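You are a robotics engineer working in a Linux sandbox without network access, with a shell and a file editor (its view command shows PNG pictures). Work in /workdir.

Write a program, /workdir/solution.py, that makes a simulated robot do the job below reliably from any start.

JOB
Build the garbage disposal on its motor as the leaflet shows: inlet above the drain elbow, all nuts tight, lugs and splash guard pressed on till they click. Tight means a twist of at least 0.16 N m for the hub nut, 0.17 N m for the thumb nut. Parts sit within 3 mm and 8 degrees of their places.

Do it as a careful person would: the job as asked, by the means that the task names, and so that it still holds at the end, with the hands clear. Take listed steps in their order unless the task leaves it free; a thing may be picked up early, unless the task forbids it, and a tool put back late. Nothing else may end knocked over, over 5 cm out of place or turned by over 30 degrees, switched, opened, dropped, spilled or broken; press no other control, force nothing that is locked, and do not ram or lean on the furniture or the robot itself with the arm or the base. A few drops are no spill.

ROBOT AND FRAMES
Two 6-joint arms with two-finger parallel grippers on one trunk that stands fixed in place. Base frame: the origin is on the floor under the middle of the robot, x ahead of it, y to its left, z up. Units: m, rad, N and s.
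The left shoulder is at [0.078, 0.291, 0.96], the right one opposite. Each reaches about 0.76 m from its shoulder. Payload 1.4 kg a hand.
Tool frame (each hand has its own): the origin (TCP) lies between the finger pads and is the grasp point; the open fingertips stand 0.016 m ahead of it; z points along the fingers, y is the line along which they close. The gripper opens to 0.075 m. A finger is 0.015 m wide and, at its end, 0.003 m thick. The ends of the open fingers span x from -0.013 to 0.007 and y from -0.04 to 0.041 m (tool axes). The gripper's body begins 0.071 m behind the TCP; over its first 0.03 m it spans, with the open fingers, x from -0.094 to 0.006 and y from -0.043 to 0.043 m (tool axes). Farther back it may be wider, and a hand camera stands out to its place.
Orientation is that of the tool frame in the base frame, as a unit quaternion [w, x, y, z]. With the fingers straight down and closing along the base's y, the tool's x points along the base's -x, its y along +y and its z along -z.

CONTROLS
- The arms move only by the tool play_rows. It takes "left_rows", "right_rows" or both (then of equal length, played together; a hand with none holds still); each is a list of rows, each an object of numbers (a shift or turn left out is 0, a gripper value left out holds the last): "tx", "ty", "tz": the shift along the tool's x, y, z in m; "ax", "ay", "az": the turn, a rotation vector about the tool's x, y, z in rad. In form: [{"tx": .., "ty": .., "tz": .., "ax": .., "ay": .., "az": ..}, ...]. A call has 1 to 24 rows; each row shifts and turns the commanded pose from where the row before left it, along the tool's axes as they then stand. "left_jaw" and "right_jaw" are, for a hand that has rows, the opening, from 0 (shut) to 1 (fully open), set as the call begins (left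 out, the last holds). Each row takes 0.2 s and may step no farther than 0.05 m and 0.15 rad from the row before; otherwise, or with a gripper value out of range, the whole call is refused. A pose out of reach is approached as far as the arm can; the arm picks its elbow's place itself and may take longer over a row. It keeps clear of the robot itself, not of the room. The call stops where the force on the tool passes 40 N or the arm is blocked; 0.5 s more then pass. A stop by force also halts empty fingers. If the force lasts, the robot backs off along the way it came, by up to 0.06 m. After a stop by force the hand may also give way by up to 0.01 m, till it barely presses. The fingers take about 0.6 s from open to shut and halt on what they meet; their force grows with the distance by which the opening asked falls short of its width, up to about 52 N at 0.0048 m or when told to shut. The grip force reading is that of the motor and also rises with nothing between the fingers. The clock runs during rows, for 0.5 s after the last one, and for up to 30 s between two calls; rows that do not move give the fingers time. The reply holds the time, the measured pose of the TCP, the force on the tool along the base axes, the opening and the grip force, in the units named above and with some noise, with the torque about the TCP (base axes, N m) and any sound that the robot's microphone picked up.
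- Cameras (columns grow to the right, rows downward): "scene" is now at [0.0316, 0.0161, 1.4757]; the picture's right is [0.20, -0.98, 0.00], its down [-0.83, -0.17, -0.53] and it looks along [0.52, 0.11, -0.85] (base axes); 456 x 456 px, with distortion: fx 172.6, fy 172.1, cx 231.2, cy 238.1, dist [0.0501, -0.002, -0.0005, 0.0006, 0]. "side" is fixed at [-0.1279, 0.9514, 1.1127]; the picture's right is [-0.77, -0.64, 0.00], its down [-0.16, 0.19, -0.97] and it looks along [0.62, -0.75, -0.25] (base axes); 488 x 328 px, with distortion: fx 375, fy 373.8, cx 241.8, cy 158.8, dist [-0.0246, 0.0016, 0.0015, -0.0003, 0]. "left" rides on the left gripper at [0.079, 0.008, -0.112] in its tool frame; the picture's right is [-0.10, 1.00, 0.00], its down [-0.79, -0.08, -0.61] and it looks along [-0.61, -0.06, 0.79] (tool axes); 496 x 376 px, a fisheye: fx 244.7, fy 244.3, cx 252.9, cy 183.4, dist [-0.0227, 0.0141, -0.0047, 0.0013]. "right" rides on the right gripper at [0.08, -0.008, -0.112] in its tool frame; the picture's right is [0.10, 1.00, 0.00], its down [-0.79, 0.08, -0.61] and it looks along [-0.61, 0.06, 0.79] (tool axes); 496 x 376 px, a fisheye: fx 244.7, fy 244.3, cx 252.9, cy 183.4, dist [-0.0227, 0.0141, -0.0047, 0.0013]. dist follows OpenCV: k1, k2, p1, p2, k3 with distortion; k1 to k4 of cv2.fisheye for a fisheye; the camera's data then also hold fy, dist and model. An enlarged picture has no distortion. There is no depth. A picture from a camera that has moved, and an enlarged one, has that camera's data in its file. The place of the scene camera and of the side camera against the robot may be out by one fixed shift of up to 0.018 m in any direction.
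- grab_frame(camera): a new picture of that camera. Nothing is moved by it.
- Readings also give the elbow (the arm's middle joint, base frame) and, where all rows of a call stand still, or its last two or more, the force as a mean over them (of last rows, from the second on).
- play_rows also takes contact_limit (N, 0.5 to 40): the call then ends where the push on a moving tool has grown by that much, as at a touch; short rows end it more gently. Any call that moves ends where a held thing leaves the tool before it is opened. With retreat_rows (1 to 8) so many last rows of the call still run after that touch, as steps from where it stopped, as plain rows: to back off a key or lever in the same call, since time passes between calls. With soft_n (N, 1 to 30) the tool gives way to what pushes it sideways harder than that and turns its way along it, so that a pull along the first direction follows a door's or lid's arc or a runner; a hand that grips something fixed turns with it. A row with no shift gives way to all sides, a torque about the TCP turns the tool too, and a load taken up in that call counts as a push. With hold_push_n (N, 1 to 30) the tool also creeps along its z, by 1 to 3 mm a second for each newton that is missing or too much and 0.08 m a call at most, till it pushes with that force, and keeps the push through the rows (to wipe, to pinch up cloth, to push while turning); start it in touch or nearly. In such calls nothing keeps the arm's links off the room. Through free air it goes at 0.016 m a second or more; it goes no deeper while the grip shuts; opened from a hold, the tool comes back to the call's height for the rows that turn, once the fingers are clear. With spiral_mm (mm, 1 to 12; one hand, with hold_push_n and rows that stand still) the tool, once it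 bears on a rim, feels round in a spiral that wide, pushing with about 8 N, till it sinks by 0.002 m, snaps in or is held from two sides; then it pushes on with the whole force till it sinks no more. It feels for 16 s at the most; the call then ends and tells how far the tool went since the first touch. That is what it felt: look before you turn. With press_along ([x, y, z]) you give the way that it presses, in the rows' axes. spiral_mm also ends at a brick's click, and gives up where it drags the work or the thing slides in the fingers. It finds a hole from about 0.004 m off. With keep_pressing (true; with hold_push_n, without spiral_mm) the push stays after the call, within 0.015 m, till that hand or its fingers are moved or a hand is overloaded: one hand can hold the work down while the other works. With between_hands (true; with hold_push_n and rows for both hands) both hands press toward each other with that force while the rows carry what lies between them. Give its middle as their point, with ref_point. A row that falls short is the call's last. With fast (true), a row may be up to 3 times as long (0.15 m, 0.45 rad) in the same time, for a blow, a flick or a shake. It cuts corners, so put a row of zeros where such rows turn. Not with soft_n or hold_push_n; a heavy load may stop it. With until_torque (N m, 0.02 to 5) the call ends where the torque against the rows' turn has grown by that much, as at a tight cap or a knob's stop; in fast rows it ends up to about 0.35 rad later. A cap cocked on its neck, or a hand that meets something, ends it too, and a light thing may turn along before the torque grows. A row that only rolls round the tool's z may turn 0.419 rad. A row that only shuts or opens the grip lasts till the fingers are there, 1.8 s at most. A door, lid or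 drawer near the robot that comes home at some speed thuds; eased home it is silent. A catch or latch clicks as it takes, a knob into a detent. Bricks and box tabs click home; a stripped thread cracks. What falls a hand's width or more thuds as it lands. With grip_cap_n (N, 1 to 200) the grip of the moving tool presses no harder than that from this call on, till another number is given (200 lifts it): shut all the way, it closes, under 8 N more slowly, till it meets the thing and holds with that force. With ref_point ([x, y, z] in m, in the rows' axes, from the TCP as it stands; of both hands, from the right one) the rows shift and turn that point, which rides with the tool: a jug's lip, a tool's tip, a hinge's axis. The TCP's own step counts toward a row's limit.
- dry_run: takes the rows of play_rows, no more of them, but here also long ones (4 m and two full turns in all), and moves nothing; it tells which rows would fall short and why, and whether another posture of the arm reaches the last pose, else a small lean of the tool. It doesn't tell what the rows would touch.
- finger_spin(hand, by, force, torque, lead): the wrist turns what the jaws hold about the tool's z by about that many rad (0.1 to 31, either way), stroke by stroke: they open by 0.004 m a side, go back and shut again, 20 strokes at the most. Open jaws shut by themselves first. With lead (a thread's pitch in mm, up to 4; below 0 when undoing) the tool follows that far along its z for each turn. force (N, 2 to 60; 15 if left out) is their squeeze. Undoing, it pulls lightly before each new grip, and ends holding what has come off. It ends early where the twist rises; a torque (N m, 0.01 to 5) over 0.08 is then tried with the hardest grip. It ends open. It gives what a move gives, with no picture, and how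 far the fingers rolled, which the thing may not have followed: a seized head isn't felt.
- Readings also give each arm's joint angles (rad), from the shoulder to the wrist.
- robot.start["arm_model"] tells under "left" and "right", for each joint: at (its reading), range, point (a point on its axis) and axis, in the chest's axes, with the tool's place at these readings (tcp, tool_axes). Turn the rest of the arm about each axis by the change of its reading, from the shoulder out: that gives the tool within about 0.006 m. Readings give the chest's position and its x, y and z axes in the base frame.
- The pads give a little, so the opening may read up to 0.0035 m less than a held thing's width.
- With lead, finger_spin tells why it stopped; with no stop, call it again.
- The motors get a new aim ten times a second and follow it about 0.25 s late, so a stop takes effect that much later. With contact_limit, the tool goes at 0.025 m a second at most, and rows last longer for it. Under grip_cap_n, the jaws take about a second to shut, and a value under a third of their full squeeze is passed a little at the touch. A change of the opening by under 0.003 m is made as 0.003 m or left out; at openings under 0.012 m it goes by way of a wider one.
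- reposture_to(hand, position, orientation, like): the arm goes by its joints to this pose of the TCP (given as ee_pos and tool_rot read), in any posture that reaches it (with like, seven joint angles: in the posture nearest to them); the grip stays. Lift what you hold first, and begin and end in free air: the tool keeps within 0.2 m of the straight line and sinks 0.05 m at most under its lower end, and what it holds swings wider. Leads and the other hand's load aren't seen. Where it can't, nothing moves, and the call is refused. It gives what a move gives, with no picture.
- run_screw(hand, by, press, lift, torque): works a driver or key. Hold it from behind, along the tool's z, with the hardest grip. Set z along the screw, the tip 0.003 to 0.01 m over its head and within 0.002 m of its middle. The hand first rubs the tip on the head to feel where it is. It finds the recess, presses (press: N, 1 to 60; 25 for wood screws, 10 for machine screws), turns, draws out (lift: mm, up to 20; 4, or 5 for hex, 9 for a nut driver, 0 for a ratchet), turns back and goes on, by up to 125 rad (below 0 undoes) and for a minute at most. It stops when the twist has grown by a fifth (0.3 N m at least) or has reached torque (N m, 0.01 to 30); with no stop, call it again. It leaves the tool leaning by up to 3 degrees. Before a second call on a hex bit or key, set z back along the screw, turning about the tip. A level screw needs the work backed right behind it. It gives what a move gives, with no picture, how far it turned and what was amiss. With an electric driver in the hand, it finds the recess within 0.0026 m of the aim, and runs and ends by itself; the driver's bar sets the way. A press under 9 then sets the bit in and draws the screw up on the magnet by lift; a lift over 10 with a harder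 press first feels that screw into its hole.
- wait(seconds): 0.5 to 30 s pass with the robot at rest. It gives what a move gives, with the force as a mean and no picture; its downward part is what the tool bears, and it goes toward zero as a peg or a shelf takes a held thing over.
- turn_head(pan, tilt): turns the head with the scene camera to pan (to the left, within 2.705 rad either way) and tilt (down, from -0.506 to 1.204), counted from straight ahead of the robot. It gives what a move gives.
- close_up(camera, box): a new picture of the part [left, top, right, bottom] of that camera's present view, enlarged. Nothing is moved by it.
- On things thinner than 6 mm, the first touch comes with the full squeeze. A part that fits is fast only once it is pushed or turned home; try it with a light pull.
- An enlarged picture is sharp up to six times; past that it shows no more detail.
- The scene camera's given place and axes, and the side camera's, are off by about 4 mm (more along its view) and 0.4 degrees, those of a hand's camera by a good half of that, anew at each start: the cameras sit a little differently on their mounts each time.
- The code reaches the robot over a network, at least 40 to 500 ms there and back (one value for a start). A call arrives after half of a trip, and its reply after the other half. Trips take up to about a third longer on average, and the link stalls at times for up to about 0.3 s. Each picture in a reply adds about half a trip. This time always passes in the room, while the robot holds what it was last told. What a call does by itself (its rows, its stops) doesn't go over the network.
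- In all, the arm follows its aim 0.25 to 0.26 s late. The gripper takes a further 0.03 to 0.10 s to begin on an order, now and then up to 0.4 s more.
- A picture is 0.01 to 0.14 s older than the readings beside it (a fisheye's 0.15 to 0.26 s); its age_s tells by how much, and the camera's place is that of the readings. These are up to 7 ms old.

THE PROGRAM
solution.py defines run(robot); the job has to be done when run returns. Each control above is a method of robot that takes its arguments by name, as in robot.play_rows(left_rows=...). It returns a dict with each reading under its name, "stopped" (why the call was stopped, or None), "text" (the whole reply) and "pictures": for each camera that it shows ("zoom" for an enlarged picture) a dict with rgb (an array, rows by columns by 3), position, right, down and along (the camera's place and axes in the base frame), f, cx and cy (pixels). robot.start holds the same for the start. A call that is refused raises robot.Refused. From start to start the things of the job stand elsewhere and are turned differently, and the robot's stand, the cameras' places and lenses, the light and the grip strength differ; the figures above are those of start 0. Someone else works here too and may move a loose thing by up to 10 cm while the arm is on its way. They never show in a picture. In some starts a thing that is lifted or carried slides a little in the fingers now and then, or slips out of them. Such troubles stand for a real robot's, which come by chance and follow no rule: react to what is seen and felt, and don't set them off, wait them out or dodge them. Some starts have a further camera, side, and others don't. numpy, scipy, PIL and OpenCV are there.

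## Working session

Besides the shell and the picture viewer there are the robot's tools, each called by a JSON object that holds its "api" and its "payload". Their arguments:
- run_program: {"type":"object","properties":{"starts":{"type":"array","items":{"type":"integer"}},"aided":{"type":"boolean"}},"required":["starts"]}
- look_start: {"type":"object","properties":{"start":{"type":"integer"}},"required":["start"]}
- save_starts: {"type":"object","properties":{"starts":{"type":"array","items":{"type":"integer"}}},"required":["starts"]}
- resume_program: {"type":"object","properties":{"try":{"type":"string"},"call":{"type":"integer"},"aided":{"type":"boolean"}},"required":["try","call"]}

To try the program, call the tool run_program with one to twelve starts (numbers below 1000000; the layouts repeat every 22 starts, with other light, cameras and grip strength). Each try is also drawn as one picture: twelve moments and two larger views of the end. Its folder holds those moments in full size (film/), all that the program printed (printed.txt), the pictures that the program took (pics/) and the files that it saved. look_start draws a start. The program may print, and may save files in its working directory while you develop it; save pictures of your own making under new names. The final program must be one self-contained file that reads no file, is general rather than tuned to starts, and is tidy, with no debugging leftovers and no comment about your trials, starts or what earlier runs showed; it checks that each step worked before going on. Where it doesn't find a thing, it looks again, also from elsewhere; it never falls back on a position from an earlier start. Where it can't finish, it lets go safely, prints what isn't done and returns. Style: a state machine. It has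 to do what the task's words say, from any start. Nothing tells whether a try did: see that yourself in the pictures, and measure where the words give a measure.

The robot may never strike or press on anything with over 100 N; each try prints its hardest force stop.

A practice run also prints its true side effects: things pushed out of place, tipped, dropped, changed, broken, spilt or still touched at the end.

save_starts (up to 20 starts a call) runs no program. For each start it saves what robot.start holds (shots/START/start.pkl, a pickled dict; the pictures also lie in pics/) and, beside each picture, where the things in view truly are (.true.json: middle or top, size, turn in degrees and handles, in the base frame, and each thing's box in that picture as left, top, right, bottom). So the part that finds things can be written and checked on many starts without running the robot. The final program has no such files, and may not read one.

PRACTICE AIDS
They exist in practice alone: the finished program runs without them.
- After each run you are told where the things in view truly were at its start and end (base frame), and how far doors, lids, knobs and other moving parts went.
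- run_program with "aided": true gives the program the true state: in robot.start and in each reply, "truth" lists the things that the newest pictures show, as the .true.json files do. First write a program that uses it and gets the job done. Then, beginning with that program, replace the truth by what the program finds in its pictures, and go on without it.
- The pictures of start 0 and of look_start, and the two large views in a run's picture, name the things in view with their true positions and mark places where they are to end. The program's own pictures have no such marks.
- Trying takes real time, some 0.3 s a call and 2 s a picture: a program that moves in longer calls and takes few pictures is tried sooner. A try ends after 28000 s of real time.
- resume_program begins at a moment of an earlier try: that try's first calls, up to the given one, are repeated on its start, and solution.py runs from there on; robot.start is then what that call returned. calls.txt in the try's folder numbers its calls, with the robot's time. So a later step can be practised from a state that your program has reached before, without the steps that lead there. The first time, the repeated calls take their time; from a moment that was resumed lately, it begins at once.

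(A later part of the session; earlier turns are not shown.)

```bash
cd /workdir; cat src/i_job.py
```

```text
# ---------------------------------------------------------------- fitting parts

class Seat:
    """A step of the leaflet: a part's place on its carrier (mm), and the turn after which the place repeats (0: any).
    The fit begins at the height entry over the place, and the fingers leave the part at the height rest."""

    def __init__(self, name, at, period, entry, rest=0, pitch=0, carrier='motor'):
        self.name, self.carrier, self.T = name, carrier, flat(*(np.array(at) * MM))
        self.period, self.entry, self.rest, self.pitch = period * DEG, entry * MM, rest * MM, pitch * MM
        self.part, self.done, self.clicked = None, False, False
        self.turned = self.presses = self.looks = self.wrenches = 0

    def holds(self, off):
        """Whether a part that is off its place by this pose is home, or is on its way there if it isn't done."""
        slack = 0 if self.done else self.rest if self.pitch else self.entry * (self.name in PRESSING)
        return (norm(off[:2, 3]) < 3 * MM and off[2, 3] < 3.5 * MM + slack and abs(wrap(yaw_of(off), self.period or 1e-9)) < 7 * DEG
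                and lean_of(off) < (12 if slack else 5) * DEG)


def leaflet_steps():
    return [Seat('seal', (0, 0, 126), 0, 36, rest=19),
            Seat('turntable', (0, 0, 136), 0, 26),
            *[Seat('lug', (k * PIN_RADIUS, 0, 4), 180, 10, carrier='turntable') for k in (1, -1)],
            Seat('hub nut', (0, 0, 152), 0, 10, rest=7, pitch=1.25),
            Seat('grind ring', (0, 0, 126), 0, 15),
            Seat('gasket', (0, 0, 140), 0, 19, rest=17),
            Seat('hopper', (0, 0, 149), 360, 16),
            *[Seat('thumb nut', ear / MM + 155 * UP, 0, 10, rest=6, pitch=1.0) for ear in EARS],
            Seat('mounting ring', (0, 0, 211), 120, 22),
            Seat('splash guard', (0, 0, 219), 0, 14),
            Seat('stopper', (0, 0, 222), 0, 17, rest=3)]


PRESSING = {name: [Grip(radius * heading(a), a, tilt * DEG, height, 0, gap)
                   for a in np.arange(0, 360, 15) * DEG for tilt in (0, 8, 15, 22, 30, 38)]
            for name, radius, height, gap in (('seal', 0, 10, 18), ('lug', 0, 12, 0), ('splash guard', 15, 20, 75))}
TIGHT_TWIST = 0.42


class Workshop(Bench):
    """The ways to fit a part to the seat that is at hand."""

    def __init__(self, robot):
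        super().__init__(robot)
        self.seats, self.seat = leaflet_steps(), None

    @property
    def carrier(self):
        return self.named(self.seat.carrier)[0]

    @property
    def place(self):
        return self.carrier.T @ self.seat.T

    def see_place(self, arm, part=None):
        """A view of the seat, the place as it shows there, and the solids that may hide a part in it. A part that
        is on the seat already is not gone by."""
        motor, mesh, carrier = self.motor, self.assembly(part), self.carrier
        hiding = [(part.kind.mesh, level(part.T, self.place[2, 3]))] if part else []
        focus = (self.place[:3, 3] + np.r_[motor.at[:2], self.place[2, 3]]) / 2 + (self.seat.entry - 0.015) * UP
        view = arm.close_view(focus, 0.12 if self.seat.name == 'hopper' else 0.095)
        others = arm.own_solids() + ([(arm.held.mesh, arm.load)] if arm.held else [])
        cov = carried(arm.model.doubt(arm.angles) * 2, arm.T[:3, 3], motor.at) + spread((2, 2, 0), (0, 0, 1))
        mesh.middle, mesh.radius = apply(inv(motor.T), focus), 0.06
        fit = locate(view, mesh, motor.T, cov, others + hiding, tries=2)
        note('assembly', fit.score, fit.points, apart(fit.T @ pose(mesh.middle), motor.T @ pose(mesh.middle))); shot(view, [(mesh, fit.T)] + ([(arm.held.mesh, arm.load)] if arm.held else []), 'assembly', arm.own_solids())  #DBG
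        if fit.score < 0.35:
            raise Setback('the motor is not where it was', motor)
        seen = fit.T @ inv(motor.T) @ carrier.T
        if carrier is not motor:
            turn = locate(view, carrier.kind.mesh, seen, spread(0.3, (0.2, 0.2, 5)),
                          others + [(motor.kind.mesh, fit.T), *hiding], np.array([0, -8, 8]) * DEG)
            note('carrier', turn.score, apart(turn.T, seen))  #DBG
            if turn.score > 0.4:
                carrier.T, seen = carrier.T @ flat(0, 0, 0, yaw_of(inv(seen) @ turn.T)), turn.T
        return view, seen @ self.seat.T, others + [(mesh, fit.T)]

    def see_part(self, arm, part):
        """The part's pose against its place on the seat, as the hand sees it (None if it isn't near)."""
        seat = self.seat
        view, place, others = self.see_place(arm, part)
        guess = place @ flat(0, 0, seat.rest / 2 * bool(seat.pitch), yaw_of(inv(self.place) @ part.T))
        yaws = all_yaws(part.kind) if seat.pitch else (0,)
        fit = locate(view, part.kind.mesh, guess, spread((1, 1, 5), (2, 2, 6)), others, yaws)
        if fit.score < 0.55:
            wider = locate(view, part.kind.mesh, raised(guess, seat.entry / 2), spread(7, 8), others, yaws)
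            fit = wider if wider.score > fit.score + 0.1 else fit
        note('part', part.name, fit.score, fit.points, apart(fit.T, place @ flat(0, 0, 0, yaw_of(inv(place) @ guess)))); shot(view, [(part.kind.mesh, fit.T)], 'part', others)  #DBG
        return inv(place) @ fit.T if fit.score > 0.35 else None

    def line_up(self, arm, height, bias):
        """Brings the held part to a height over its place; gives the pose in which it is to end. The place is taken
        to lie nearer to the camera by bias, as distance is what the camera judges worst."""
        for attempt in range(7):
            view, place, _ = self.see_place(arm)
            place = shifted(place, bias * heading(bearing(view.T[:3, 3] - place[:3, 3])))
            turn = yaw_of(inv(place) @ arm.load)
            goal = place @ flat(0, 0, 0, turn - wrap(turn, self.seat.period or 1e-9))
            miss = apart(raised(goal, height), arm.load)
            note('miss', miss)  #DBG
            if attempt == 6 or (norm(miss[:2]) < (0.4 + 0.06 * attempt) * MM and abs(miss[2]) < 2 * MM
                                and norm(miss[3:]) < (0.8 + 0.1 * attempt) * DEG):
                return goal
            arm.settle(raised(goal, height) @ inv(arm.hold), 0.8 if attempt == 0 else 0.5)

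    def sink(self, arm, goal):
        """Lowers the held part onto its seat, first just past the entry; tells whether it went down. A seal that is
        squashed by the grip may stop on the shaft's shoulder; it goes on once it is let go."""
        seat = self.seat
        stages = [(seat.entry - 0.010, seat.entry - 0.003)] * (seat.entry - seat.rest > 0.012)
        for aim, enough in stages + [(seat.rest - 0.005, seat.rest + (0.002 if seat.pitch else 0.0035))]:
            for more in (0, 0.003):
                now = raised(goal, arm.load[2, 3] - goal[2, 3])
                arm.jiggle(now @ inv(arm.hold), raised(goal, aim - more) @ inv(arm.hold))
                note('  sink to', (aim - more) * 1e3, apart(arm.load, goal), arm.force / 1e3)  #DBG
                if arm.load[2, 3] - goal[2, 3] < enough:
                    break
            else:
                return seat.name == 'seal' and arm.load[2, 3] - goal[2, 3] < seat.entry - 0.008
        return True

    def push(self, arm, T):
        """Pushes straight down at T, harder and harder till it clicks or the arm can do no more."""
        most = 20 * MOST_GIVE / arm.give(T, -20 * UP, False)
        forces = [*np.arange(10, most - 1, 4), *(most * np.array([1, 1.06, 1.12] if not arm.held else [1]))]
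        with contextlib.suppress(Setback):
            for force in (force for force in forces if force < 37):
                arm.follow([arm.pushing(T, -force * UP)], 0.008, after=2)
                note('push', force, most, apart(arm.T, T), arm.force / 1e3)  #DBG
                if arm.clicked or arm.force[2] > 32:
                    break
        arm.move(T, step=0.015)

    def shown(self, eye, part):
        """The share of a part that shows from the camera pose eye, past the motor and the hopper."""
        return showing(eye, apply(part.T, part.kind.points), [t.solid for t in self.others(part) if t.name in PIPES])


class Wrench:
    """An arm that turns a nut by a grip, with strokes from the heading first down to last."""

    def __init__(self, arm, grip, first, last, seat):
        self.arm, self.grip, self.first, self.last, self.seat = arm, grip, first, last, seat
        self.axis = None

    @property
    def yaw(self):
        middle = (self.first + self.last) / 2
        return middle + wrap(yaw_of(self.arm.T @ inv(self.grip.T)) - middle)

    def at(self, yaw, down=0.0):
        height = max(self.seat.rest - self.seat.turned * self.seat.pitch / (2 * np.pi), 0)
        return raised(flat(*self.axis, yaw), height - down) @ self.grip.T

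    def swing(self, yaw, down=0.0, fast=True, **options):
        yaws = np.linspace(self.yaw, yaw, 2 + int(abs(yaw - self.yaw) / (0.33 if fast else 0.14)))
        return self.arm.move(*[self.at(y, down) for y in yaws[1:]], step=0.05, fast=fast, **options)

    def open_at(self, yaw):
        self.swing(yaw, gap=0.036, before=1, learn=0.5)
        note('  back', apart(self.arm.T, self.at(yaw)))  #DBG

    def stroke(self, down=MM, wary=False):
        """Shuts on the nut and turns it to the end of the range; tells whether it ran freely."""
        start = self.yaw
        free = self.swing(self.last, down, not wary, gap=0, before=2, grip_cap_n=25,
                          **({'until_torque': 0.15} if wary else {}))
        self.seat.turned += start - self.yaw
        note('  turn', self.seat.turned, apart(self.arm.T, self.at(self.yaw)), self.arm.gap, self.arm.twist, free)  #DBG
        if self.arm.gap < self.grip.width - 0.005:
            raise Setback('the fingers lost the %s' % self.seat.name)
        return free and self.arm.twist < 0.24

    def tighten(self, yaw):
        """Turns the nut in small steps with the hardest grip; tells whether its twist got high enough."""
        self.open_at(yaw)
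        self.arm.arrive(self.at(yaw))
        self.arm.jaws(0)
        twists = [0.0]
        for aim in np.arange(yaw, max(yaw - 1.0, self.last - 0.1), -3.5 * DEG)[1:]:
            self.arm.move(self.at(aim), after=1)
            twists.append(self.arm.twist)
            note('  twist', self.arm.twist, apart(self.arm.T, self.at(aim)), self.arm.gap)  #DBG
            if min(twists[-2:]) > TIGHT_TWIST - 0.06 and twists[-1] > TIGHT_TWIST:
                break
        self.seat.turned += yaw - self.yaw
        self.arm.move(self.at(self.yaw))
        self.arm.jaws(0.036)
        return np.mean(sorted(twists)[-3:]) > TIGHT_TWIST - 0.1


# ---------------------------------------------------------------- the state machine

class Job(Workshop):
    """Each state is a method that gives the next one. A setback in any of them leads to recover."""

    def __init__(self, robot):
        super().__init__(robot)
        self.transfer = self.tow = self.arm = self.wrench = self.trouble = None
        self.setbacks = self.detours = self.tows = 0

    def run(self, state):
        while state:
            checkpoint(self, state)  #DBG
            try:
                state = state()
            except Setback as setback:
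                print('Setback: %s.' % setback)
                note('SETBACK', setback)  #DBG
                self.trouble, self.setbacks = setback, self.setbacks + 1
                state = self.recover if self.setbacks < 20 else self.finish

    def start(self):
        for arm in self.arms:
            arm.find_fingers() or arm.find_fingers()
        self.survey()
        for _ in range(3):
            if (self.missing() or not self.named('leaflet')) and self.stow(*self.arms):
                self.survey()
        return self.calibrate

    def calibrate(self):
        """Each hand looks at the parts from a few places, to learn where it truly is."""
        parts = [t for t in self.things if t.name != 'leaflet']
        X, sizes = np.array([t.at for t in parts]), np.array([t.kind.radius + 0.02 for t in parts])
        for arm in (arm for arm in self.arms if not arm.trusted):
            sightings = 0
            for roll in (0, -0.6, 0.6, -1.2, 1.2):
                posts = lookouts(arm, Obstacles(self.things), self.fence, (roll,))
                if posts and sightings < 3:
                    self.reach(arm, max(posts, key=lambda T: sizes @ in_sight(T @ arm.mount, X)), FULL_GAP)
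                    sightings += arm.find_self(self.things)
            arm.trusted = sightings >= 2
        if not any(arm.trusted for arm in self.arms):
            raise Setback('neither hand sees the parts')
        return self.hunt if self.missing() else self.choose

    def review(self):
        if self.named('motor'):
            with contextlib.suppress(Setback):
                self.find_motor()
        self.survey()
        if not any(arm.trusted for arm in self.arms):
            return self.calibrate
        return self.hunt if self.missing() else self.choose

    def hunt(self):
        """The hands' cameras seek what the scene camera has not found, first where that one sees no bare table."""
        X = grid(0.02)
        X = X[(depth_inside(self.hull, X) > -0.28) & (reach_to(X) < 0.82) & (platform_gap(X) > 0.02)]
        X = X[[not any(overlap(Thing('lug', pose(p)), t) for t in self.things if not t.on) for p in X]]
        unseen = ~unshaded(self.head.T[:3, 3], X, self.things) | (norm(X[:, None] - self.head.bare).min(1) > 0.012)
        odds = 0.1 + unseen
        if self.trouble and self.trouble.thing:
            odds += 2 * np.exp(-(norm((X - self.trouble.thing.at)[:, :2]) / 0.1) ** 2)
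        self.comb(X, odds)
        if self.missing():
            self.setbacks += 5
            raise Setback('the %s cannot be found' % self.missing()[0])
        return self.choose

    def choose(self):
        self.seat = next((seat for seat in self.seats if not seat.done), None)
        if self.seat is None or self.detours > 30:
            return self.finish
        if self.seat.part:
            return self.revisit
        if self.motor.doubtful:
            self.look_for_pipe(self.motor)
            return self.choose
        return self.make_room if self.tows < 3 else self.plan

    def make_room(self):
        """Draws the motor into easy reach if it stands too far away, and clears its site of parts in the way."""
        tow = self.tow = plan_tow(self.arms, self.motor, self.things, self.hull, 1 + 3 * self.tows)
        note('tow', tow.arm and tow.arm.name, tow.grip and round(tow.grip.floor / MM), tow.path[0], tow.path[-1], [t.name for t in tow.blocking])  #DBG
        if tow.blocking:
            if self.clear_away(tow.blocking, tow.path[-1], [Thing('motor', T) for T in tow.path[::-3]]):
                return self.move_aside
            for thing in tow.blocking:
                thing.stuck = True
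            return self.make_room
        if tow.arm:
            self.tows += 1
            return self.pull
        self.tows = 3
        return self.choose

    def clear_away(self, things, site, reserved):
        """Plans to set the handiest of the things aside, clear of the reserved places and handy to the site."""
        arms = [min((arm for arm in self.arms if arm.trusted), key=lambda arm: norm(arm.base - site[:3, 3]))]

        def transfer(thing):
            later = Planner(arms, thing, self.others(self.motor) + grown(site, thing))
            return set_aside(self.planner(thing), free_spots(thing, self.things + reserved, self.hull, arms),
                             lambda T: min(later.ease(T), 20))

        self.transfer = cheapest(map(transfer, things))
        return self.transfer is not None

    def pull(self):
        self.detours += 1
        self.draw(self.tow)
        if self.tow.thing is self.motor:
            self.find_motor()
        return self.choose

    def plan(self):
        """Finds the best way to bring a part to the seat: straight there, or by way of a free place on the table."""
        seat, place = self.seat, raised(self.place, self.seat.rest)

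        def onward(planner, source):
            def slant(arm, goal):
                return (seat.name == 'turntable') * np.sin(yaw_of(goal) - bearing(goal[:3, 3] - arm.base)) ** 2
            return planner.best(source, turns(place, seat.period), seat.entry + 0.015 - seat.rest, 8 * MM, slant,
                                (24 if seat.name == 'hopper' else 90) * DEG)

        def relay(planner):
            arms = sorted(planner.arms, key=lambda arm: norm(arm.base - place[:3, 3]))[:1] + planner.near(planner.thing.T)
            return set_aside(planner, free_spots(planner.thing, self.things, self.hull, arms),
                             lambda T: 1.5 + getattr(onward(planner, T), 'cost', np.inf))

        planners = [self.planner(t) for t in self.named(seat.name) if t.loose]
        direct = self.transfer = cheapest(onward(planner, planner.thing.T) for planner in planners)
        if direct is None or direct.cost > 5:
            self.transfer = cheapest([direct, *(relay(p) for p in planners if p.can_take(p.thing.T))])
        note('plan', seat.name, direct and direct.cost, self.transfer and (self.transfer.arm.name, round(self.transfer.grip.tilt / DEG), round(self.transfer.cost, 1), self.transfer is direct))  #DBG
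        if self.transfer and self.transfer is direct and direct.thing.doubtful:
            self.look_for_pipe(direct.thing)
            return self.plan
        if self.transfer:
            return self.fetch if self.transfer is direct else self.move_aside
        for planner in (p for p in planners if not p.can_take(p.thing.T)):
            part = planner.thing
            self.tow = plan_draw(planner)
            if self.tow:
                return self.pull
            near = [t for t in self.others(part) if t.loose and norm(t.at - part.at) < 0.3]
            if self.clear_away([t for t in near if self.planner(part, t).can_take(part.T)], self.motor.T, [part]):
                return self.move_aside
        self.setbacks += 5
        raise Setback('no hand can bring the %s to its place' % seat.name)

    def move_aside(self):
        transfer = self.transfer
        self.detours += 1
        self.pick(transfer.arm, transfer.thing, transfer.grip)
        self.put_down(transfer.arm, as_held(transfer.arm, transfer.goal))
        return self.choose

    def fetch(self):
        transfer, seat = self.transfer, self.seat
        arm, grip, goal = transfer.arm, transfer.grip, transfer.goal
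        if seat.pitch:
            goal, self.wrench = self.first_stroke(transfer)
        self.pick(arm, transfer.thing, grip)
        self.travel(arm, raised(as_held(arm, goal), seat.entry + 0.015 - seat.rest) @ inv(arm.hold))
        arm.find_self(self.things)
        self.measure_hold(arm)
        self.arm = arm
        return self.insert

    def first_stroke(self, transfer):
        """A pose for a nut on its thread from which the same grip can give it a first turn, with the wrench for it."""
        arm, grip, axis = transfer.arm, transfer.grip, transfer.goal[:3, 3]
        obstacles = Obstacles(self.others(transfer.thing))

        def cost(yaw):
            return awkwardness(arm, flat(*axis, yaw) @ grip.T, 0.036, 0.02, obstacles)

        starts = [(cost(yaw) - min(yaw - last, 2) / 2, flat(*axis, yaw), Wrench(arm, grip, first, last, self.seat))
                  for first, last in roll_ranges(arm, axis, grip, obstacles) for yaw in np.arange(last + 0.2, first, 0.1)]
        starts.append((cost(yaw_of(transfer.goal)) + 1, transfer.goal, None))
        return min(starts, key=lambda start: start[0])[1:]

    def insert(self):
        arm, seat = self.arm, self.seat
        for bias in np.array([0, 0, -0.9, 0.9]) * MM:
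            goal = self.line_up(arm, seat.entry + 0.004, bias)
            if self.measure_hold(arm) > 0.7 * MM:
                goal = self.line_up(arm, seat.entry + 0.004, bias)
            arm.clicked = False
            if self.sink(arm, goal):
                break
            arm.move(raised(goal, seat.entry + 0.007) @ inv(arm.hold), step=0.008)
            self.measure_hold(arm)
        else:
            raise Setback('the %s does not go onto its seat' % seat.name)
        part = seat.part = arm.held
        seat.turned = seat.presses = seat.looks = 0
        part.fit_on(self.carrier)
        if seat.name == 'seal':
            arm.move(raised(goal, arm.load[2, 3] - goal[2, 3] - 0.004) @ inv(arm.hold))
        if seat.name == 'lug':
            self.push(arm, goal @ inv(arm.hold))
        if seat.pitch and self.wrench:
            self.wrench.axis = goal[:3, 3]
            self.wrench.stroke(down=0.004)
        self.let_go(arm)
        seat.clicked = arm.clicked
        return self.inspect

    def revisit(self):
        """Goes to look at the part on the seat, from another side than before."""
        part, obstacles = self.seat.part, Obstacles(self.things)

        def cost(view):
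            arm, T = view
            alike = arm is self.arm and norm(apart(T, arm.T)[3:]) < 0.6
            return (awkwardness(arm, T, FULL_GAP, 0.02, obstacles) + np.arccos(-T[2, 2]) + 2 * alike
                    - 6 * self.shown(T @ arm.mount, part))

        views = [(arm, pose(part.at + (part.kind.height + rise) * UP, tool_axes(bearing(part.at - arm.base), tilt) @ rot(2, roll)))
                 for arm in self.arms if arm.trusted for tilt in (0.1, 0.35, 0.6) for roll in (-1.6, -0.8, 0, 0.8, 1.6)
                 for rise in (0.03, 0.06)]
        self.arm, T = min(views, key=cost)
        self.reach(self.arm, T, FULL_GAP)
        return self.inspect

    def inspect(self):
        """Checks that the part sits in its place, and goes on to fasten it if it has to be fastened."""
        arm, seat, part = self.arm, self.seat, self.seat.part
        seat.looks += 1
        off = None
        if self.shown(arm.T @ arm.mount, part) > 0.25 or seat.looks > 1:
            off = self.see_part(arm, part)
        if off is None or not seat.holds(off):
            if seat.looks < 3:
                return self.revisit
            part.fit_on(None)
            seat.part, seat.done = None, False
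            if off is None:
                raise Setback('the %s is not on its seat' % seat.name, part)
            part.T = self.place @ off
            raise Setback('the %s sits badly' % seat.name)
        seat.looks = 0
        part.T = self.place @ flat(0, 0, 0, yaw_of(off))
        if seat.pitch and not seat.done:
            part.T = raised(part.T, np.clip(off[2, 3], 0, seat.rest))
            return self.screw
        if off[2, 3] > 2.5 * MM if seat.name == 'seal' else seat.name in PRESSING and not seat.clicked:
            part.T = raised(part.T, max(off[2, 3], 0))
            return self.press
        seat.done = True
        return self.choose

    def press(self):
        """Presses the part home with the fingertips."""
        seat, part = self.seat, self.seat.part
        seat.presses += 1
        if seat.presses > 4:
            self.setbacks += 20
            raise Setback('the %s does not go home' % seat.name)
        obstacles = Obstacles(self.others(part))

        def cost(option):
            arm, grip = option
            T = part.T @ grip.T
            return awkwardness(arm, T, grip.width, 0.03, obstacles) + 100 * arm.give(T, -20 * UP, False) + grip.blame

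        arm, grip = min(((arm, grip) for arm in self.arms if arm.trusted for grip in PRESSING[seat.name]), key=cost)
        self.arm, arm.clicked = arm, False
        grip.blame += 1.5
        self.reach(arm, raised(part.T @ grip.T, 0.03), max(grip.width, 0.036))
        top = self.see_place(arm, part)[1] @ inv(self.place) @ part.T @ grip.T
        home = raised(top, self.place[2, 3] - part.at[2])
        arm.arrive(raised(top, 0.006), gap=grip.width)
        arm.jiggle(raised(top, 0.006), raised(home, -0.005))
        if seat.name != 'seal':
            self.push(arm, home)
        arm.move(raised(top, 0.03), gap=max(grip.width, 0.036))
        seat.clicked = arm.clicked
        return self.inspect

    def screw(self):
        """Runs the nut down its thread, stroke by stroke, till it binds."""
        seat, nut = self.seat, self.seat.part
        obstacles = Obstacles(self.others(nut))
        strokes = [Wrench(arm, *best_stroke(arm, self.place[:3, 3], nut.kind, obstacles, 0.4 * seat.wrenches), seat)
                   for arm in self.arms if arm.trusted]
        wrench = self.wrench = max(strokes, key=lambda w: w.first - w.last + 0.3 * (w.arm is self.arm))
        note('wrench', wrench.arm.name, wrench.grip and wrench.grip.tilt / DEG, wrench.first - wrench.last)  #DBG
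        if wrench.first - wrench.last < 0.5:
            self.setbacks += 20
            raise Setback('no hand has room to turn the %s' % seat.name)
        arm = self.arm = wrench.arm
        seat.wrenches += 1
        wrench.axis = self.place[:3, 3]
        yaw = min(np.arange(wrench.last, wrench.first, 0.1),
                  key=lambda y: awkwardness(arm, wrench.at(y), 0.036, 0.03, obstacles))
        self.reach(arm, raised(wrench.at(yaw), wrench.grip.over + 0.015), 0.036)
        wrench.axis = self.see_place(arm)[1][:3, 3]
        arm.arrive(raised(wrench.at(yaw), wrench.grip.over + 0.005))
        arm.settle(wrench.at(yaw), 0)
        return self.run_down

    def run_down(self):
        seat, wrench = self.seat, self.wrench
        whole = 2 * np.pi * seat.rest / seat.pitch
        while seat.turned < 1.8 * whole:
            wrench.open_at(wrench.first)
            if not wrench.stroke(wary=seat.turned + wrench.first - wrench.last > whole - 4):
                return self.tighten
        seat.part.fit_on(None)
        seat.part = None
        raise Setback('the %s does not take on its thread' % seat.name)

    def tighten(self):
        seat, wrench = self.seat, self.wrench
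        period = seat.part.kind.period
        yaw = wrench.yaw + period * np.floor((min(wrench.first, (wrench.first + wrench.last) / 2 + 0.9) - wrench.yaw) / period)
        if not wrench.tighten(yaw):
            return self.run_down
        seat.done = True
        self.arm.shift((wrench.grip.over + 0.025) * UP, step=0.015)
        seat.part.T = self.place
        return self.inspect

    def recover(self):
        """Frees the hands, forgets what may have moved, and goes on to look over the table."""
        thing = self.trouble.thing
        if self.transfer:
            self.transfer.grip.blame += 1.5
        for arm in self.arms:
            if arm.held and arm.held.on:
                self.let_go(arm)
            elif arm.T[2, 3] < TABLE_Z + 0.25:
                if not arm.held:
                    arm.jaws(min(arm.gap + 0.012, FULL_GAP))
                arm.follow([posture_near(arm, raised(arm.T, 0.04))], 0.015)
        if thing in self.things and not thing.on and not any(t.on is thing for t in self.things):
            self.things.remove(thing)
        for arm in self.arms:
            self.unload(arm)
        return self.review

    def unload(self, arm):
        """Puts what the hand holds on a free place of the table."""
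        if arm.held:
            planner = self.planner(arm.held)
            goals = [T for spot in free_spots(arm.held, self.things, self.hull, [arm]) for T in turns(flat(*spot), 0)]
            goal = min(goals, key=lambda T: planner.rate(arm, T @ arm.grip.T, arm.grip.width + 0.012, 0.03, 0))
            self.put_down(arm, as_held(arm, goal))

    def finish(self):
        """Empties the hands, takes them clear, and tells what is not done."""
        for arm in self.arms:
            with contextlib.suppress(Setback):
                self.let_go(arm) if arm.held and arm.held.on else self.unload(arm)
            with contextlib.suppress(Setback):
                if not arm.held:
                    arm.jaws(max(arm.gap, 0.036))
                self.stow(arm)
        left = [seat.name for seat in self.seats if not seat.done]
        print('Not done: %s.' % ', '.join(left) if left else 'The disposal is built.')
        note('END', left)  #DBG


def run(robot):
    job = Job(robot)
    job.run(job.start)
```

```bash
cd /workdir; cat src/d_kin.py src/e_arm.py
```

```text
# ---------------------------------------------------------------- arm geometry

SIDES = {'left': 1, 'right': -1}
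UPPER_ARM, FOREARM = np.array([0, 0, 0.264]), np.array([0.245, 0, 0.06])
WRIST, HAND = np.array([0, 0, -0.074]), np.array([-0.044, 0, -0.1663])
LIMITS = np.array([[-2.5, 2.5], [-1.53, 2.05], [-1.53, 1.48], [-3.1, -0.035], [-1.53, 1.53], [-2.05, 2.05]])


def arm_base(side):
    return np.array([0.06, 0.3 * side, 0.96])


def chain(a, side):
    """A point on each joint's axis, the axes, and the pose of the TCP."""
    points, axes, p, R = [], [], arm_base(side), np.eye(3)
    for angle, axis, link in zip(a, (2, 1, 1, 1, 0, 2), ((0.02, 0, 0), UPPER_ARM, FOREARM, WRIST, (0, 0, 0), HAND)):
        points.append(p)
        axes.append(R[:, axis])
        R = R @ rot(axis, angle)
        p = p + R @ link
    return np.array(points), np.array(axes), pose(p, R @ FINGERS_DOWN)


def solve_arm(T, side):
    """Joint angles for a pose of the TCP, and the reach in m that is left to spare (below 0: out of reach)."""
    R = T[:3, :3] @ FINGERS_DOWN
    knuckle = T[:3, 3] - R @ HAND - arm_base(side)
    swing = np.arctan2(knuckle[1], knuckle[0])
    M = rot(2, -swing) @ R
    pitch = np.arctan2(M[0, 2], M[2, 2])
    r = np.hypot(*knuckle[:2]) - 0.02 - WRIST[2] * np.sin(pitch)
    z = knuckle[2] - WRIST[2] * np.cos(pitch)
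    upper, fore, span = norm(UPPER_ARM), norm(FOREARM), np.hypot(r, z)
    bend = np.arccos(np.clip((span ** 2 - upper ** 2 - fore ** 2) / (2 * upper * fore), -1, 1))
    shoulder = np.arctan2(r, z) - np.arctan2(fore * np.sin(bend), upper + fore * np.cos(bend))
    elbow = bend - np.arctan2(FOREARM[0], FOREARM[2])
    a = np.array([swing, shoulder, elbow, pitch - shoulder - elbow, -np.arcsin(np.clip(M[1, 2], -1, 1)),
                  np.arctan2(M[1, 0], M[1, 1])])
    room = np.minimum(a - LIMITS[:, 0], LIMITS[:, 1] - a).min()
    return a, min(upper + fore - span, 0.2 * room)


def eased(a, bend, margin):
    """The posture a, with its elbow bent by at least so much and its joints a margin off their ends."""
    more = max(bend - a[2] - np.arctan2(FOREARM[0], FOREARM[2]), 0)
    return np.clip(a + more * np.array([0, -0.5, 1, -0.5, 0, 0]), LIMITS[:, 0] + margin, LIMITS[:, 1] - margin)


def within_reach(T, side, bend=0.15, margin=0.008):
    """T, or a pose near it that neither stretches the arm nor brings a joint to its end."""
    return chain(eased(solve_arm(T, side)[0], bend, margin), side)[2]


def joint_loads(a):
    """Rough gravity torques (N m) on the six joints."""
    upper, fore, hand = a[1], a[1] + a[2], a[1] + a[2] + a[3]
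    wrist = -1.5 * np.sin(hand)
    elbow = wrist + 4.6 * np.cos(fore) + 1.1 * np.sin(fore)
    return np.array([0, elbow + 8.1 * np.sin(upper), elbow, wrist, -0.65 * np.sin(a[4]) * np.cos(hand), 0])


class Calibration:
    """Maps what an arm reads to where its hand truly is; learnt from the views of the hand's camera.

    The errors are: joint offsets, a nudge of the base, a nudge of the tool, and the give of the joints under load."""

    PRIOR = np.r_[np.array([0.7, 0.7, 1, 3.5, 2.5, 2.5]) * DEG, [25 * MM] * 2, 8 * MM, [0.6 * DEG] * 3,
                  [1.5 * MM] * 3, [0.4 * DEG] * 3, np.array([0, 0.1, 0.1, 0.6, 1, 0]) * DEG + 1e-9]
    PLAY = spread(1.5, 0.35)

    def __init__(self, side, first):
        self.side, self.errors = side, np.zeros(24)
        self.sightings = [(solve_arm(first, side)[0], first, spread((12, 12, 8), 6))]
        self.base = self.tool = np.eye(4)
        self.offset = np.zeros(3)
        self.update()

    def bend(self, a):
        return self.errors[:6] + self.errors[18:] * joint_loads(a)

    def true_pose(self, a):
        return self.base @ chain(a + self.bend(a), self.side)[2] @ self.tool

    def angles(self, T):
        """The angles to be read with the hand truly at T, and the reach left to spare, as read and in truth."""
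        a, spare = solve_arm(inv(self.base) @ T @ inv(self.tool), self.side)
        a = a - self.bend(a - self.bend(a))
        return a, min(spare, solve_arm(shifted(T, -self.offset), self.side)[1],
                      0.2 * np.minimum(a - LIMITS[:, 0], LIMITS[:, 1] - a).min())

    def slopes(self, a):
        points, axes, T = chain(a + self.bend(a), self.side)
        joints = np.r_[np.cross(axes, T[:3, 3] - points).T, axes.T]
        base = np.eye(6)
        base[:3, 3:] = -skew(T[:3, 3] - arm_base(self.side))
        return np.c_[joints, base, np.kron(np.eye(2), T[:3, :3]), joints * joint_loads(a)]

    def doubt(self, a):
        """Covariance of the hand's true pose."""
        J = self.slopes(a)
        return J @ self.cov @ J.T + self.PLAY

    def learn(self, a, T, cov):
        self.sightings.append((a, T, cov + self.PLAY))
        self.update()

    def update(self):
        for round_ in range(3):
            H, g = np.diag(self.PRIOR ** -2), -self.errors / self.PRIOR ** 2
            for a, T, cov in self.sightings:
                miss, J, W = apart(T, self.true_pose(a)), self.slopes(a), np.linalg.inv(cov)
                if round_:
                    W = W / (1 + miss @ W @ miss / 20)
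                H, g = H + J.T @ W @ J, g + J.T @ W @ miss
            self.cov = np.linalg.inv(H)
            self.errors = self.errors + self.cov @ g
            centre = pose(arm_base(self.side))
            self.base = nudge(centre, self.errors[6:12]) @ inv(centre)
            self.tool = nudge(np.eye(4), self.errors[12:18])
        a, first, _ = self.sightings[0]
        self.offset = apart(self.true_pose(a), first)[:3]


# ---------------------------------------------------------------- one arm with its hand and camera

FULL_GAP = 0.075
ROW_KEYS = ('tx', 'ty', 'tz', 'ax', 'ay', 'az')
QUIVER = np.array([0.007, 0.011, -0.008, 0.008, -0.010, 0.010])
STIFFNESS = np.array([80, 80, 80, 10, 10, 10])
MOST_GIVE = 0.097


class Setback(Exception):
    """A step did not work out; the job goes on by looking and trying again. The thing, if any, may lie elsewhere."""

    def __init__(self, text, thing=None):
        super().__init__(text)
        self.thing = thing


class Arm:
    """Poses are true ones, as far as the calibration knows them. Moves are relative to where the hand has got to."""

    def __init__(self, robot, name):
        self.robot, self.name, self.side = robot, name, SIDES[name]
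        self.base = arm_base(self.side)
        self.held = self.hold = self.grip = None
        self.clicked = self.trusted = False
        self.take(robot.start)
        self.restart()
        self.model = Calibration(self.side, self.read)
        self.lens = robot.start['pictures'][name]
        self.mount = inv(self.read) @ camera_pose(self.lens)

    def take(self, reply):
        w, x, y, z = reply[self.name + '_tool_rot']
        self.read = pose(reply[self.name + '_ee_pos'], Rotation.from_quat([x, y, z, w]).as_matrix())
        self.angles = solve_arm(self.read, self.side)[0]
        self.gap = reply[self.name + '_finger_gap']
        self.force, self.twist = np.array(reply[self.name + '_force']), reply[self.name + '_ft_torque'][2]
        self.clicked |= any(sound in str(reply.get('heard')) for sound in ('snap', 'click'))
        if reply.get('heard'): note('HEARD', reply['heard'])  #DBG
        return reply

    def restart(self):
        """Takes the commanded pose to be the measured one."""
        self.aim, self.lead = self.read, np.zeros(6)

    @property
    def T(self):
        return self.model.true_pose(self.angles)

    @property
    def load(self):
        """The pose of the held thing."""
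        return self.T @ self.hold

    def spare(self, T):
        return self.model.angles(T)[1]

    # ---- moving

    def follow(self, postures, step=0.025, gap=None, before=0, after=0, learn=0.0, **options):
        """Leads the hand through a list of joint angles, with still rows before and after. In free air, the share
        learn of what it then falls short by is added to all later commands. False if a torque ended it."""
        turn = 0.44 if options.get('fast') else 0.145
        aims = [self.aim] * before
        for a in postures:
            start = aims[-1] if aims else self.aim
            d = apart(within_reach(nudge(chain(a, self.side)[2], self.lead), self.side), start)
            n = int(np.ceil(max(norm(d[:3]) / step, norm(d[3:]) / turn, 1e-6)))
            aims += [nudge(start, d * k / n) for k in range(1, n + 1)]
        aims += aims[-1:] * after
        if gap is not None:
            options[self.name + '_jaw'] = float(np.clip(gap / FULL_GAP, 0, 1))
        for first in range(0, len(aims), 24):
            rows = []
            for aim in aims[first:first + 24]:
                D, self.aim = inv(self.aim) @ aim, aim
                rows.append(dict(zip(ROW_KEYS, map(float, np.r_[D[:3, 3], rot_log(D[:3, :3])]))))
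            try:
                stopped = self.take(self.robot.play_rows(**{self.name + '_rows': rows}, **options))['stopped']
            except self.robot.Refused as refusal:
                stopped = 'was refused a move: %s' % refusal
            if stopped:
                self.restart()
                if 'torque grew' in stopped:
                    return False
                lost = self.held if 'left the tool' in stopped else None
                if lost:
                    lost.T, lost.squash, self.held = self.load, 1.0, None
                raise Setback('the %s arm %s' % (self.name, stopped), lost)
        if learn:
            self.lead = self.lead + learn * apart(chain(postures[-1], self.side)[2], self.read)
        return True

    def move(self, *poses, **options):
        """Goes in straight lines through the poses."""
        return self.follow([self.model.angles(T)[0] for T in poses], **options)

    def shift(self, d, **options):
        return self.move(shifted(self.T, d), **options)

    def settle(self, T, learn=0.6, **options):
        """Goes to T and quivers there, less and less, so that the joints' friction does not hold it off."""
        a = self.model.angles(T)[0]
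        return self.follow([a + k * QUIVER for k in (1, -0.8, 0.6, -0.4, 0.2, 0)], 0.02, learn=learn, **options)

    def arrive(self, T, tries=4, **options):
        """Settles at T, and does so again while the hand is still off it. False if something holds the hand up."""
        before = np.full(3, np.inf)
        for _ in range(tries):
            self.settle(T, 0.8, **options)
            note('   arrive', apart(self.T, T))  #DBG
            miss = apart(self.T, T)[:3]
            if norm(miss) < 2.5 * MM:
                break
            if miss[2] > 4 * MM and norm(miss - before) < 0.4 * norm(miss):
                return False
            before = miss
        return True

    def jiggle(self, start, end, step=2.5 * MM, **options):
        """Goes slowly from one pose to another, with a slight quiver."""
        n = 1 + int(norm(end[:3, 3] - start[:3, 3]) / step)
        return self.follow([self.model.angles(blend(start, end, k / n))[0] + (k < n) * 0.5 * (-1) ** k * QUIVER
                            for k in range(1, n + 1)], **options)

    def pushing(self, T, force):
        """The angles to ask for, so that the soft joints hold the hand at T while its tips push with the force."""
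        a = self.model.angles(T)[0]
        points, axes, hand = chain(a, self.side)
        return a + np.cross(axes, apply(hand, (0, 0, 0.012)) - points) @ force / STIFFNESS

    def give(self, T, force, now=True):
        """How far the command for such a push lies from the hand. Past MOST_GIVE the arm counts as blocked."""
        return norm(apart(self.model.true_pose(self.pushing(T, force)), self.T if now else T)[:3])

    def jaws(self, gap, force=200.0):
        rows = 1 + int(abs(gap - self.gap) / 0.03) + (4 if force < 200 else 1 if gap == 0 else 0)
        return self.follow([], gap=gap, before=rows, grip_cap_n=force)

    # ---- seeing

    def own_solids(self):
        T = self.T
        return [(fingers_mesh(self.gap), T), (PALM, T), PLATFORM_SOLID]

    def bulk(self):
        """The whole arm, roughly, as it hides things from the scene camera."""
        T = self.T
        joints = [*apply(self.model.base, chain(self.angles, self.side)[0][1:5]), apply(T, (-0.044, 0, -0.1))]
        return [*map(rod, joints, joints[1:], (0.06, 0.07, 0.05, 0.05))] + self.own_solids() + [(HAND_CAMERA, T)]

    def wide_view(self):
        picture = self.robot.grab_frame(camera=self.name)['pictures'][self.name]
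        rgb, f, cx, cy = straightened(picture)
        return View(rgb, self.T @ self.mount, f, cx, cy)

    def close_view(self, centre, radius):
        eye = self.T @ self.mount
        box = box_round(self.lens, apply(inv(eye), centre), radius)
        picture = self.robot.close_up(camera=self.name, box=box)['pictures']['zoom']
        return View(picture['rgb'], eye, picture['f'], picture['cx'], picture['cy'])

    def find_fingers(self):
        """Measures how the camera sits against the open fingers."""
        T = self.T
        view = self.close_view(apply(T, (0, 0, -0.02)), 0.075)
        fit = locate(view, fingers_mesh(self.gap), T, carried(spread(2.5, 0.2), view.T[:3, 3], T[:3, 3]), [(PALM, T)])
        note('fingers', self.name, fit.score, apart(inv(fit.T) @ view.T, self.mount))  #DBG
        if fit.score > 0.45:
            self.mount = inv(fit.T) @ view.T
        return fit.score > 0.45

    def find_self(self, things):
        """Improves the calibration by a view of things whose places are known."""
        view, T = self.wide_view(), self.T
        hand = pose(T[:3, 3])
        solids = [(t.kind.mesh, inv(hand) @ t.T) for t in things
                  if t is not self.held and view.inside(view.project(t.at), -30)]
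        if len(solids) < 2:
            return False
        scene = joined(solids)
        scene.middle, scene.radius = apply(view.T, (0, 0, 0.25)) - T[:3, 3], 0.15
        doubt = self.model.doubt(self.angles)
        unsure = doubt[3:, 3:].trace() > (2.5 * DEG) ** 2
        others = self.own_solids() + ([(self.held.mesh, self.load)] if self.held else [])
        fit = locate(view, scene, hand, 2 * doubt, others, np.array([0, -3, 3, -6, 6]) * DEG if unsure else (0,))
        fit = refine(view, scene, fit.T, hand, spread(20, 5), others, (3, 1.5))
        note('self', self.name, fit.score, fit.points, apart(hand @ inv(fit.T) @ T, T))  #DBG
        if fit.score < 0.5 or fit.points < 120:
            return False
        self.model.learn(self.angles, hand @ inv(fit.T) @ T, 3 * fit.cov)
        return True
```

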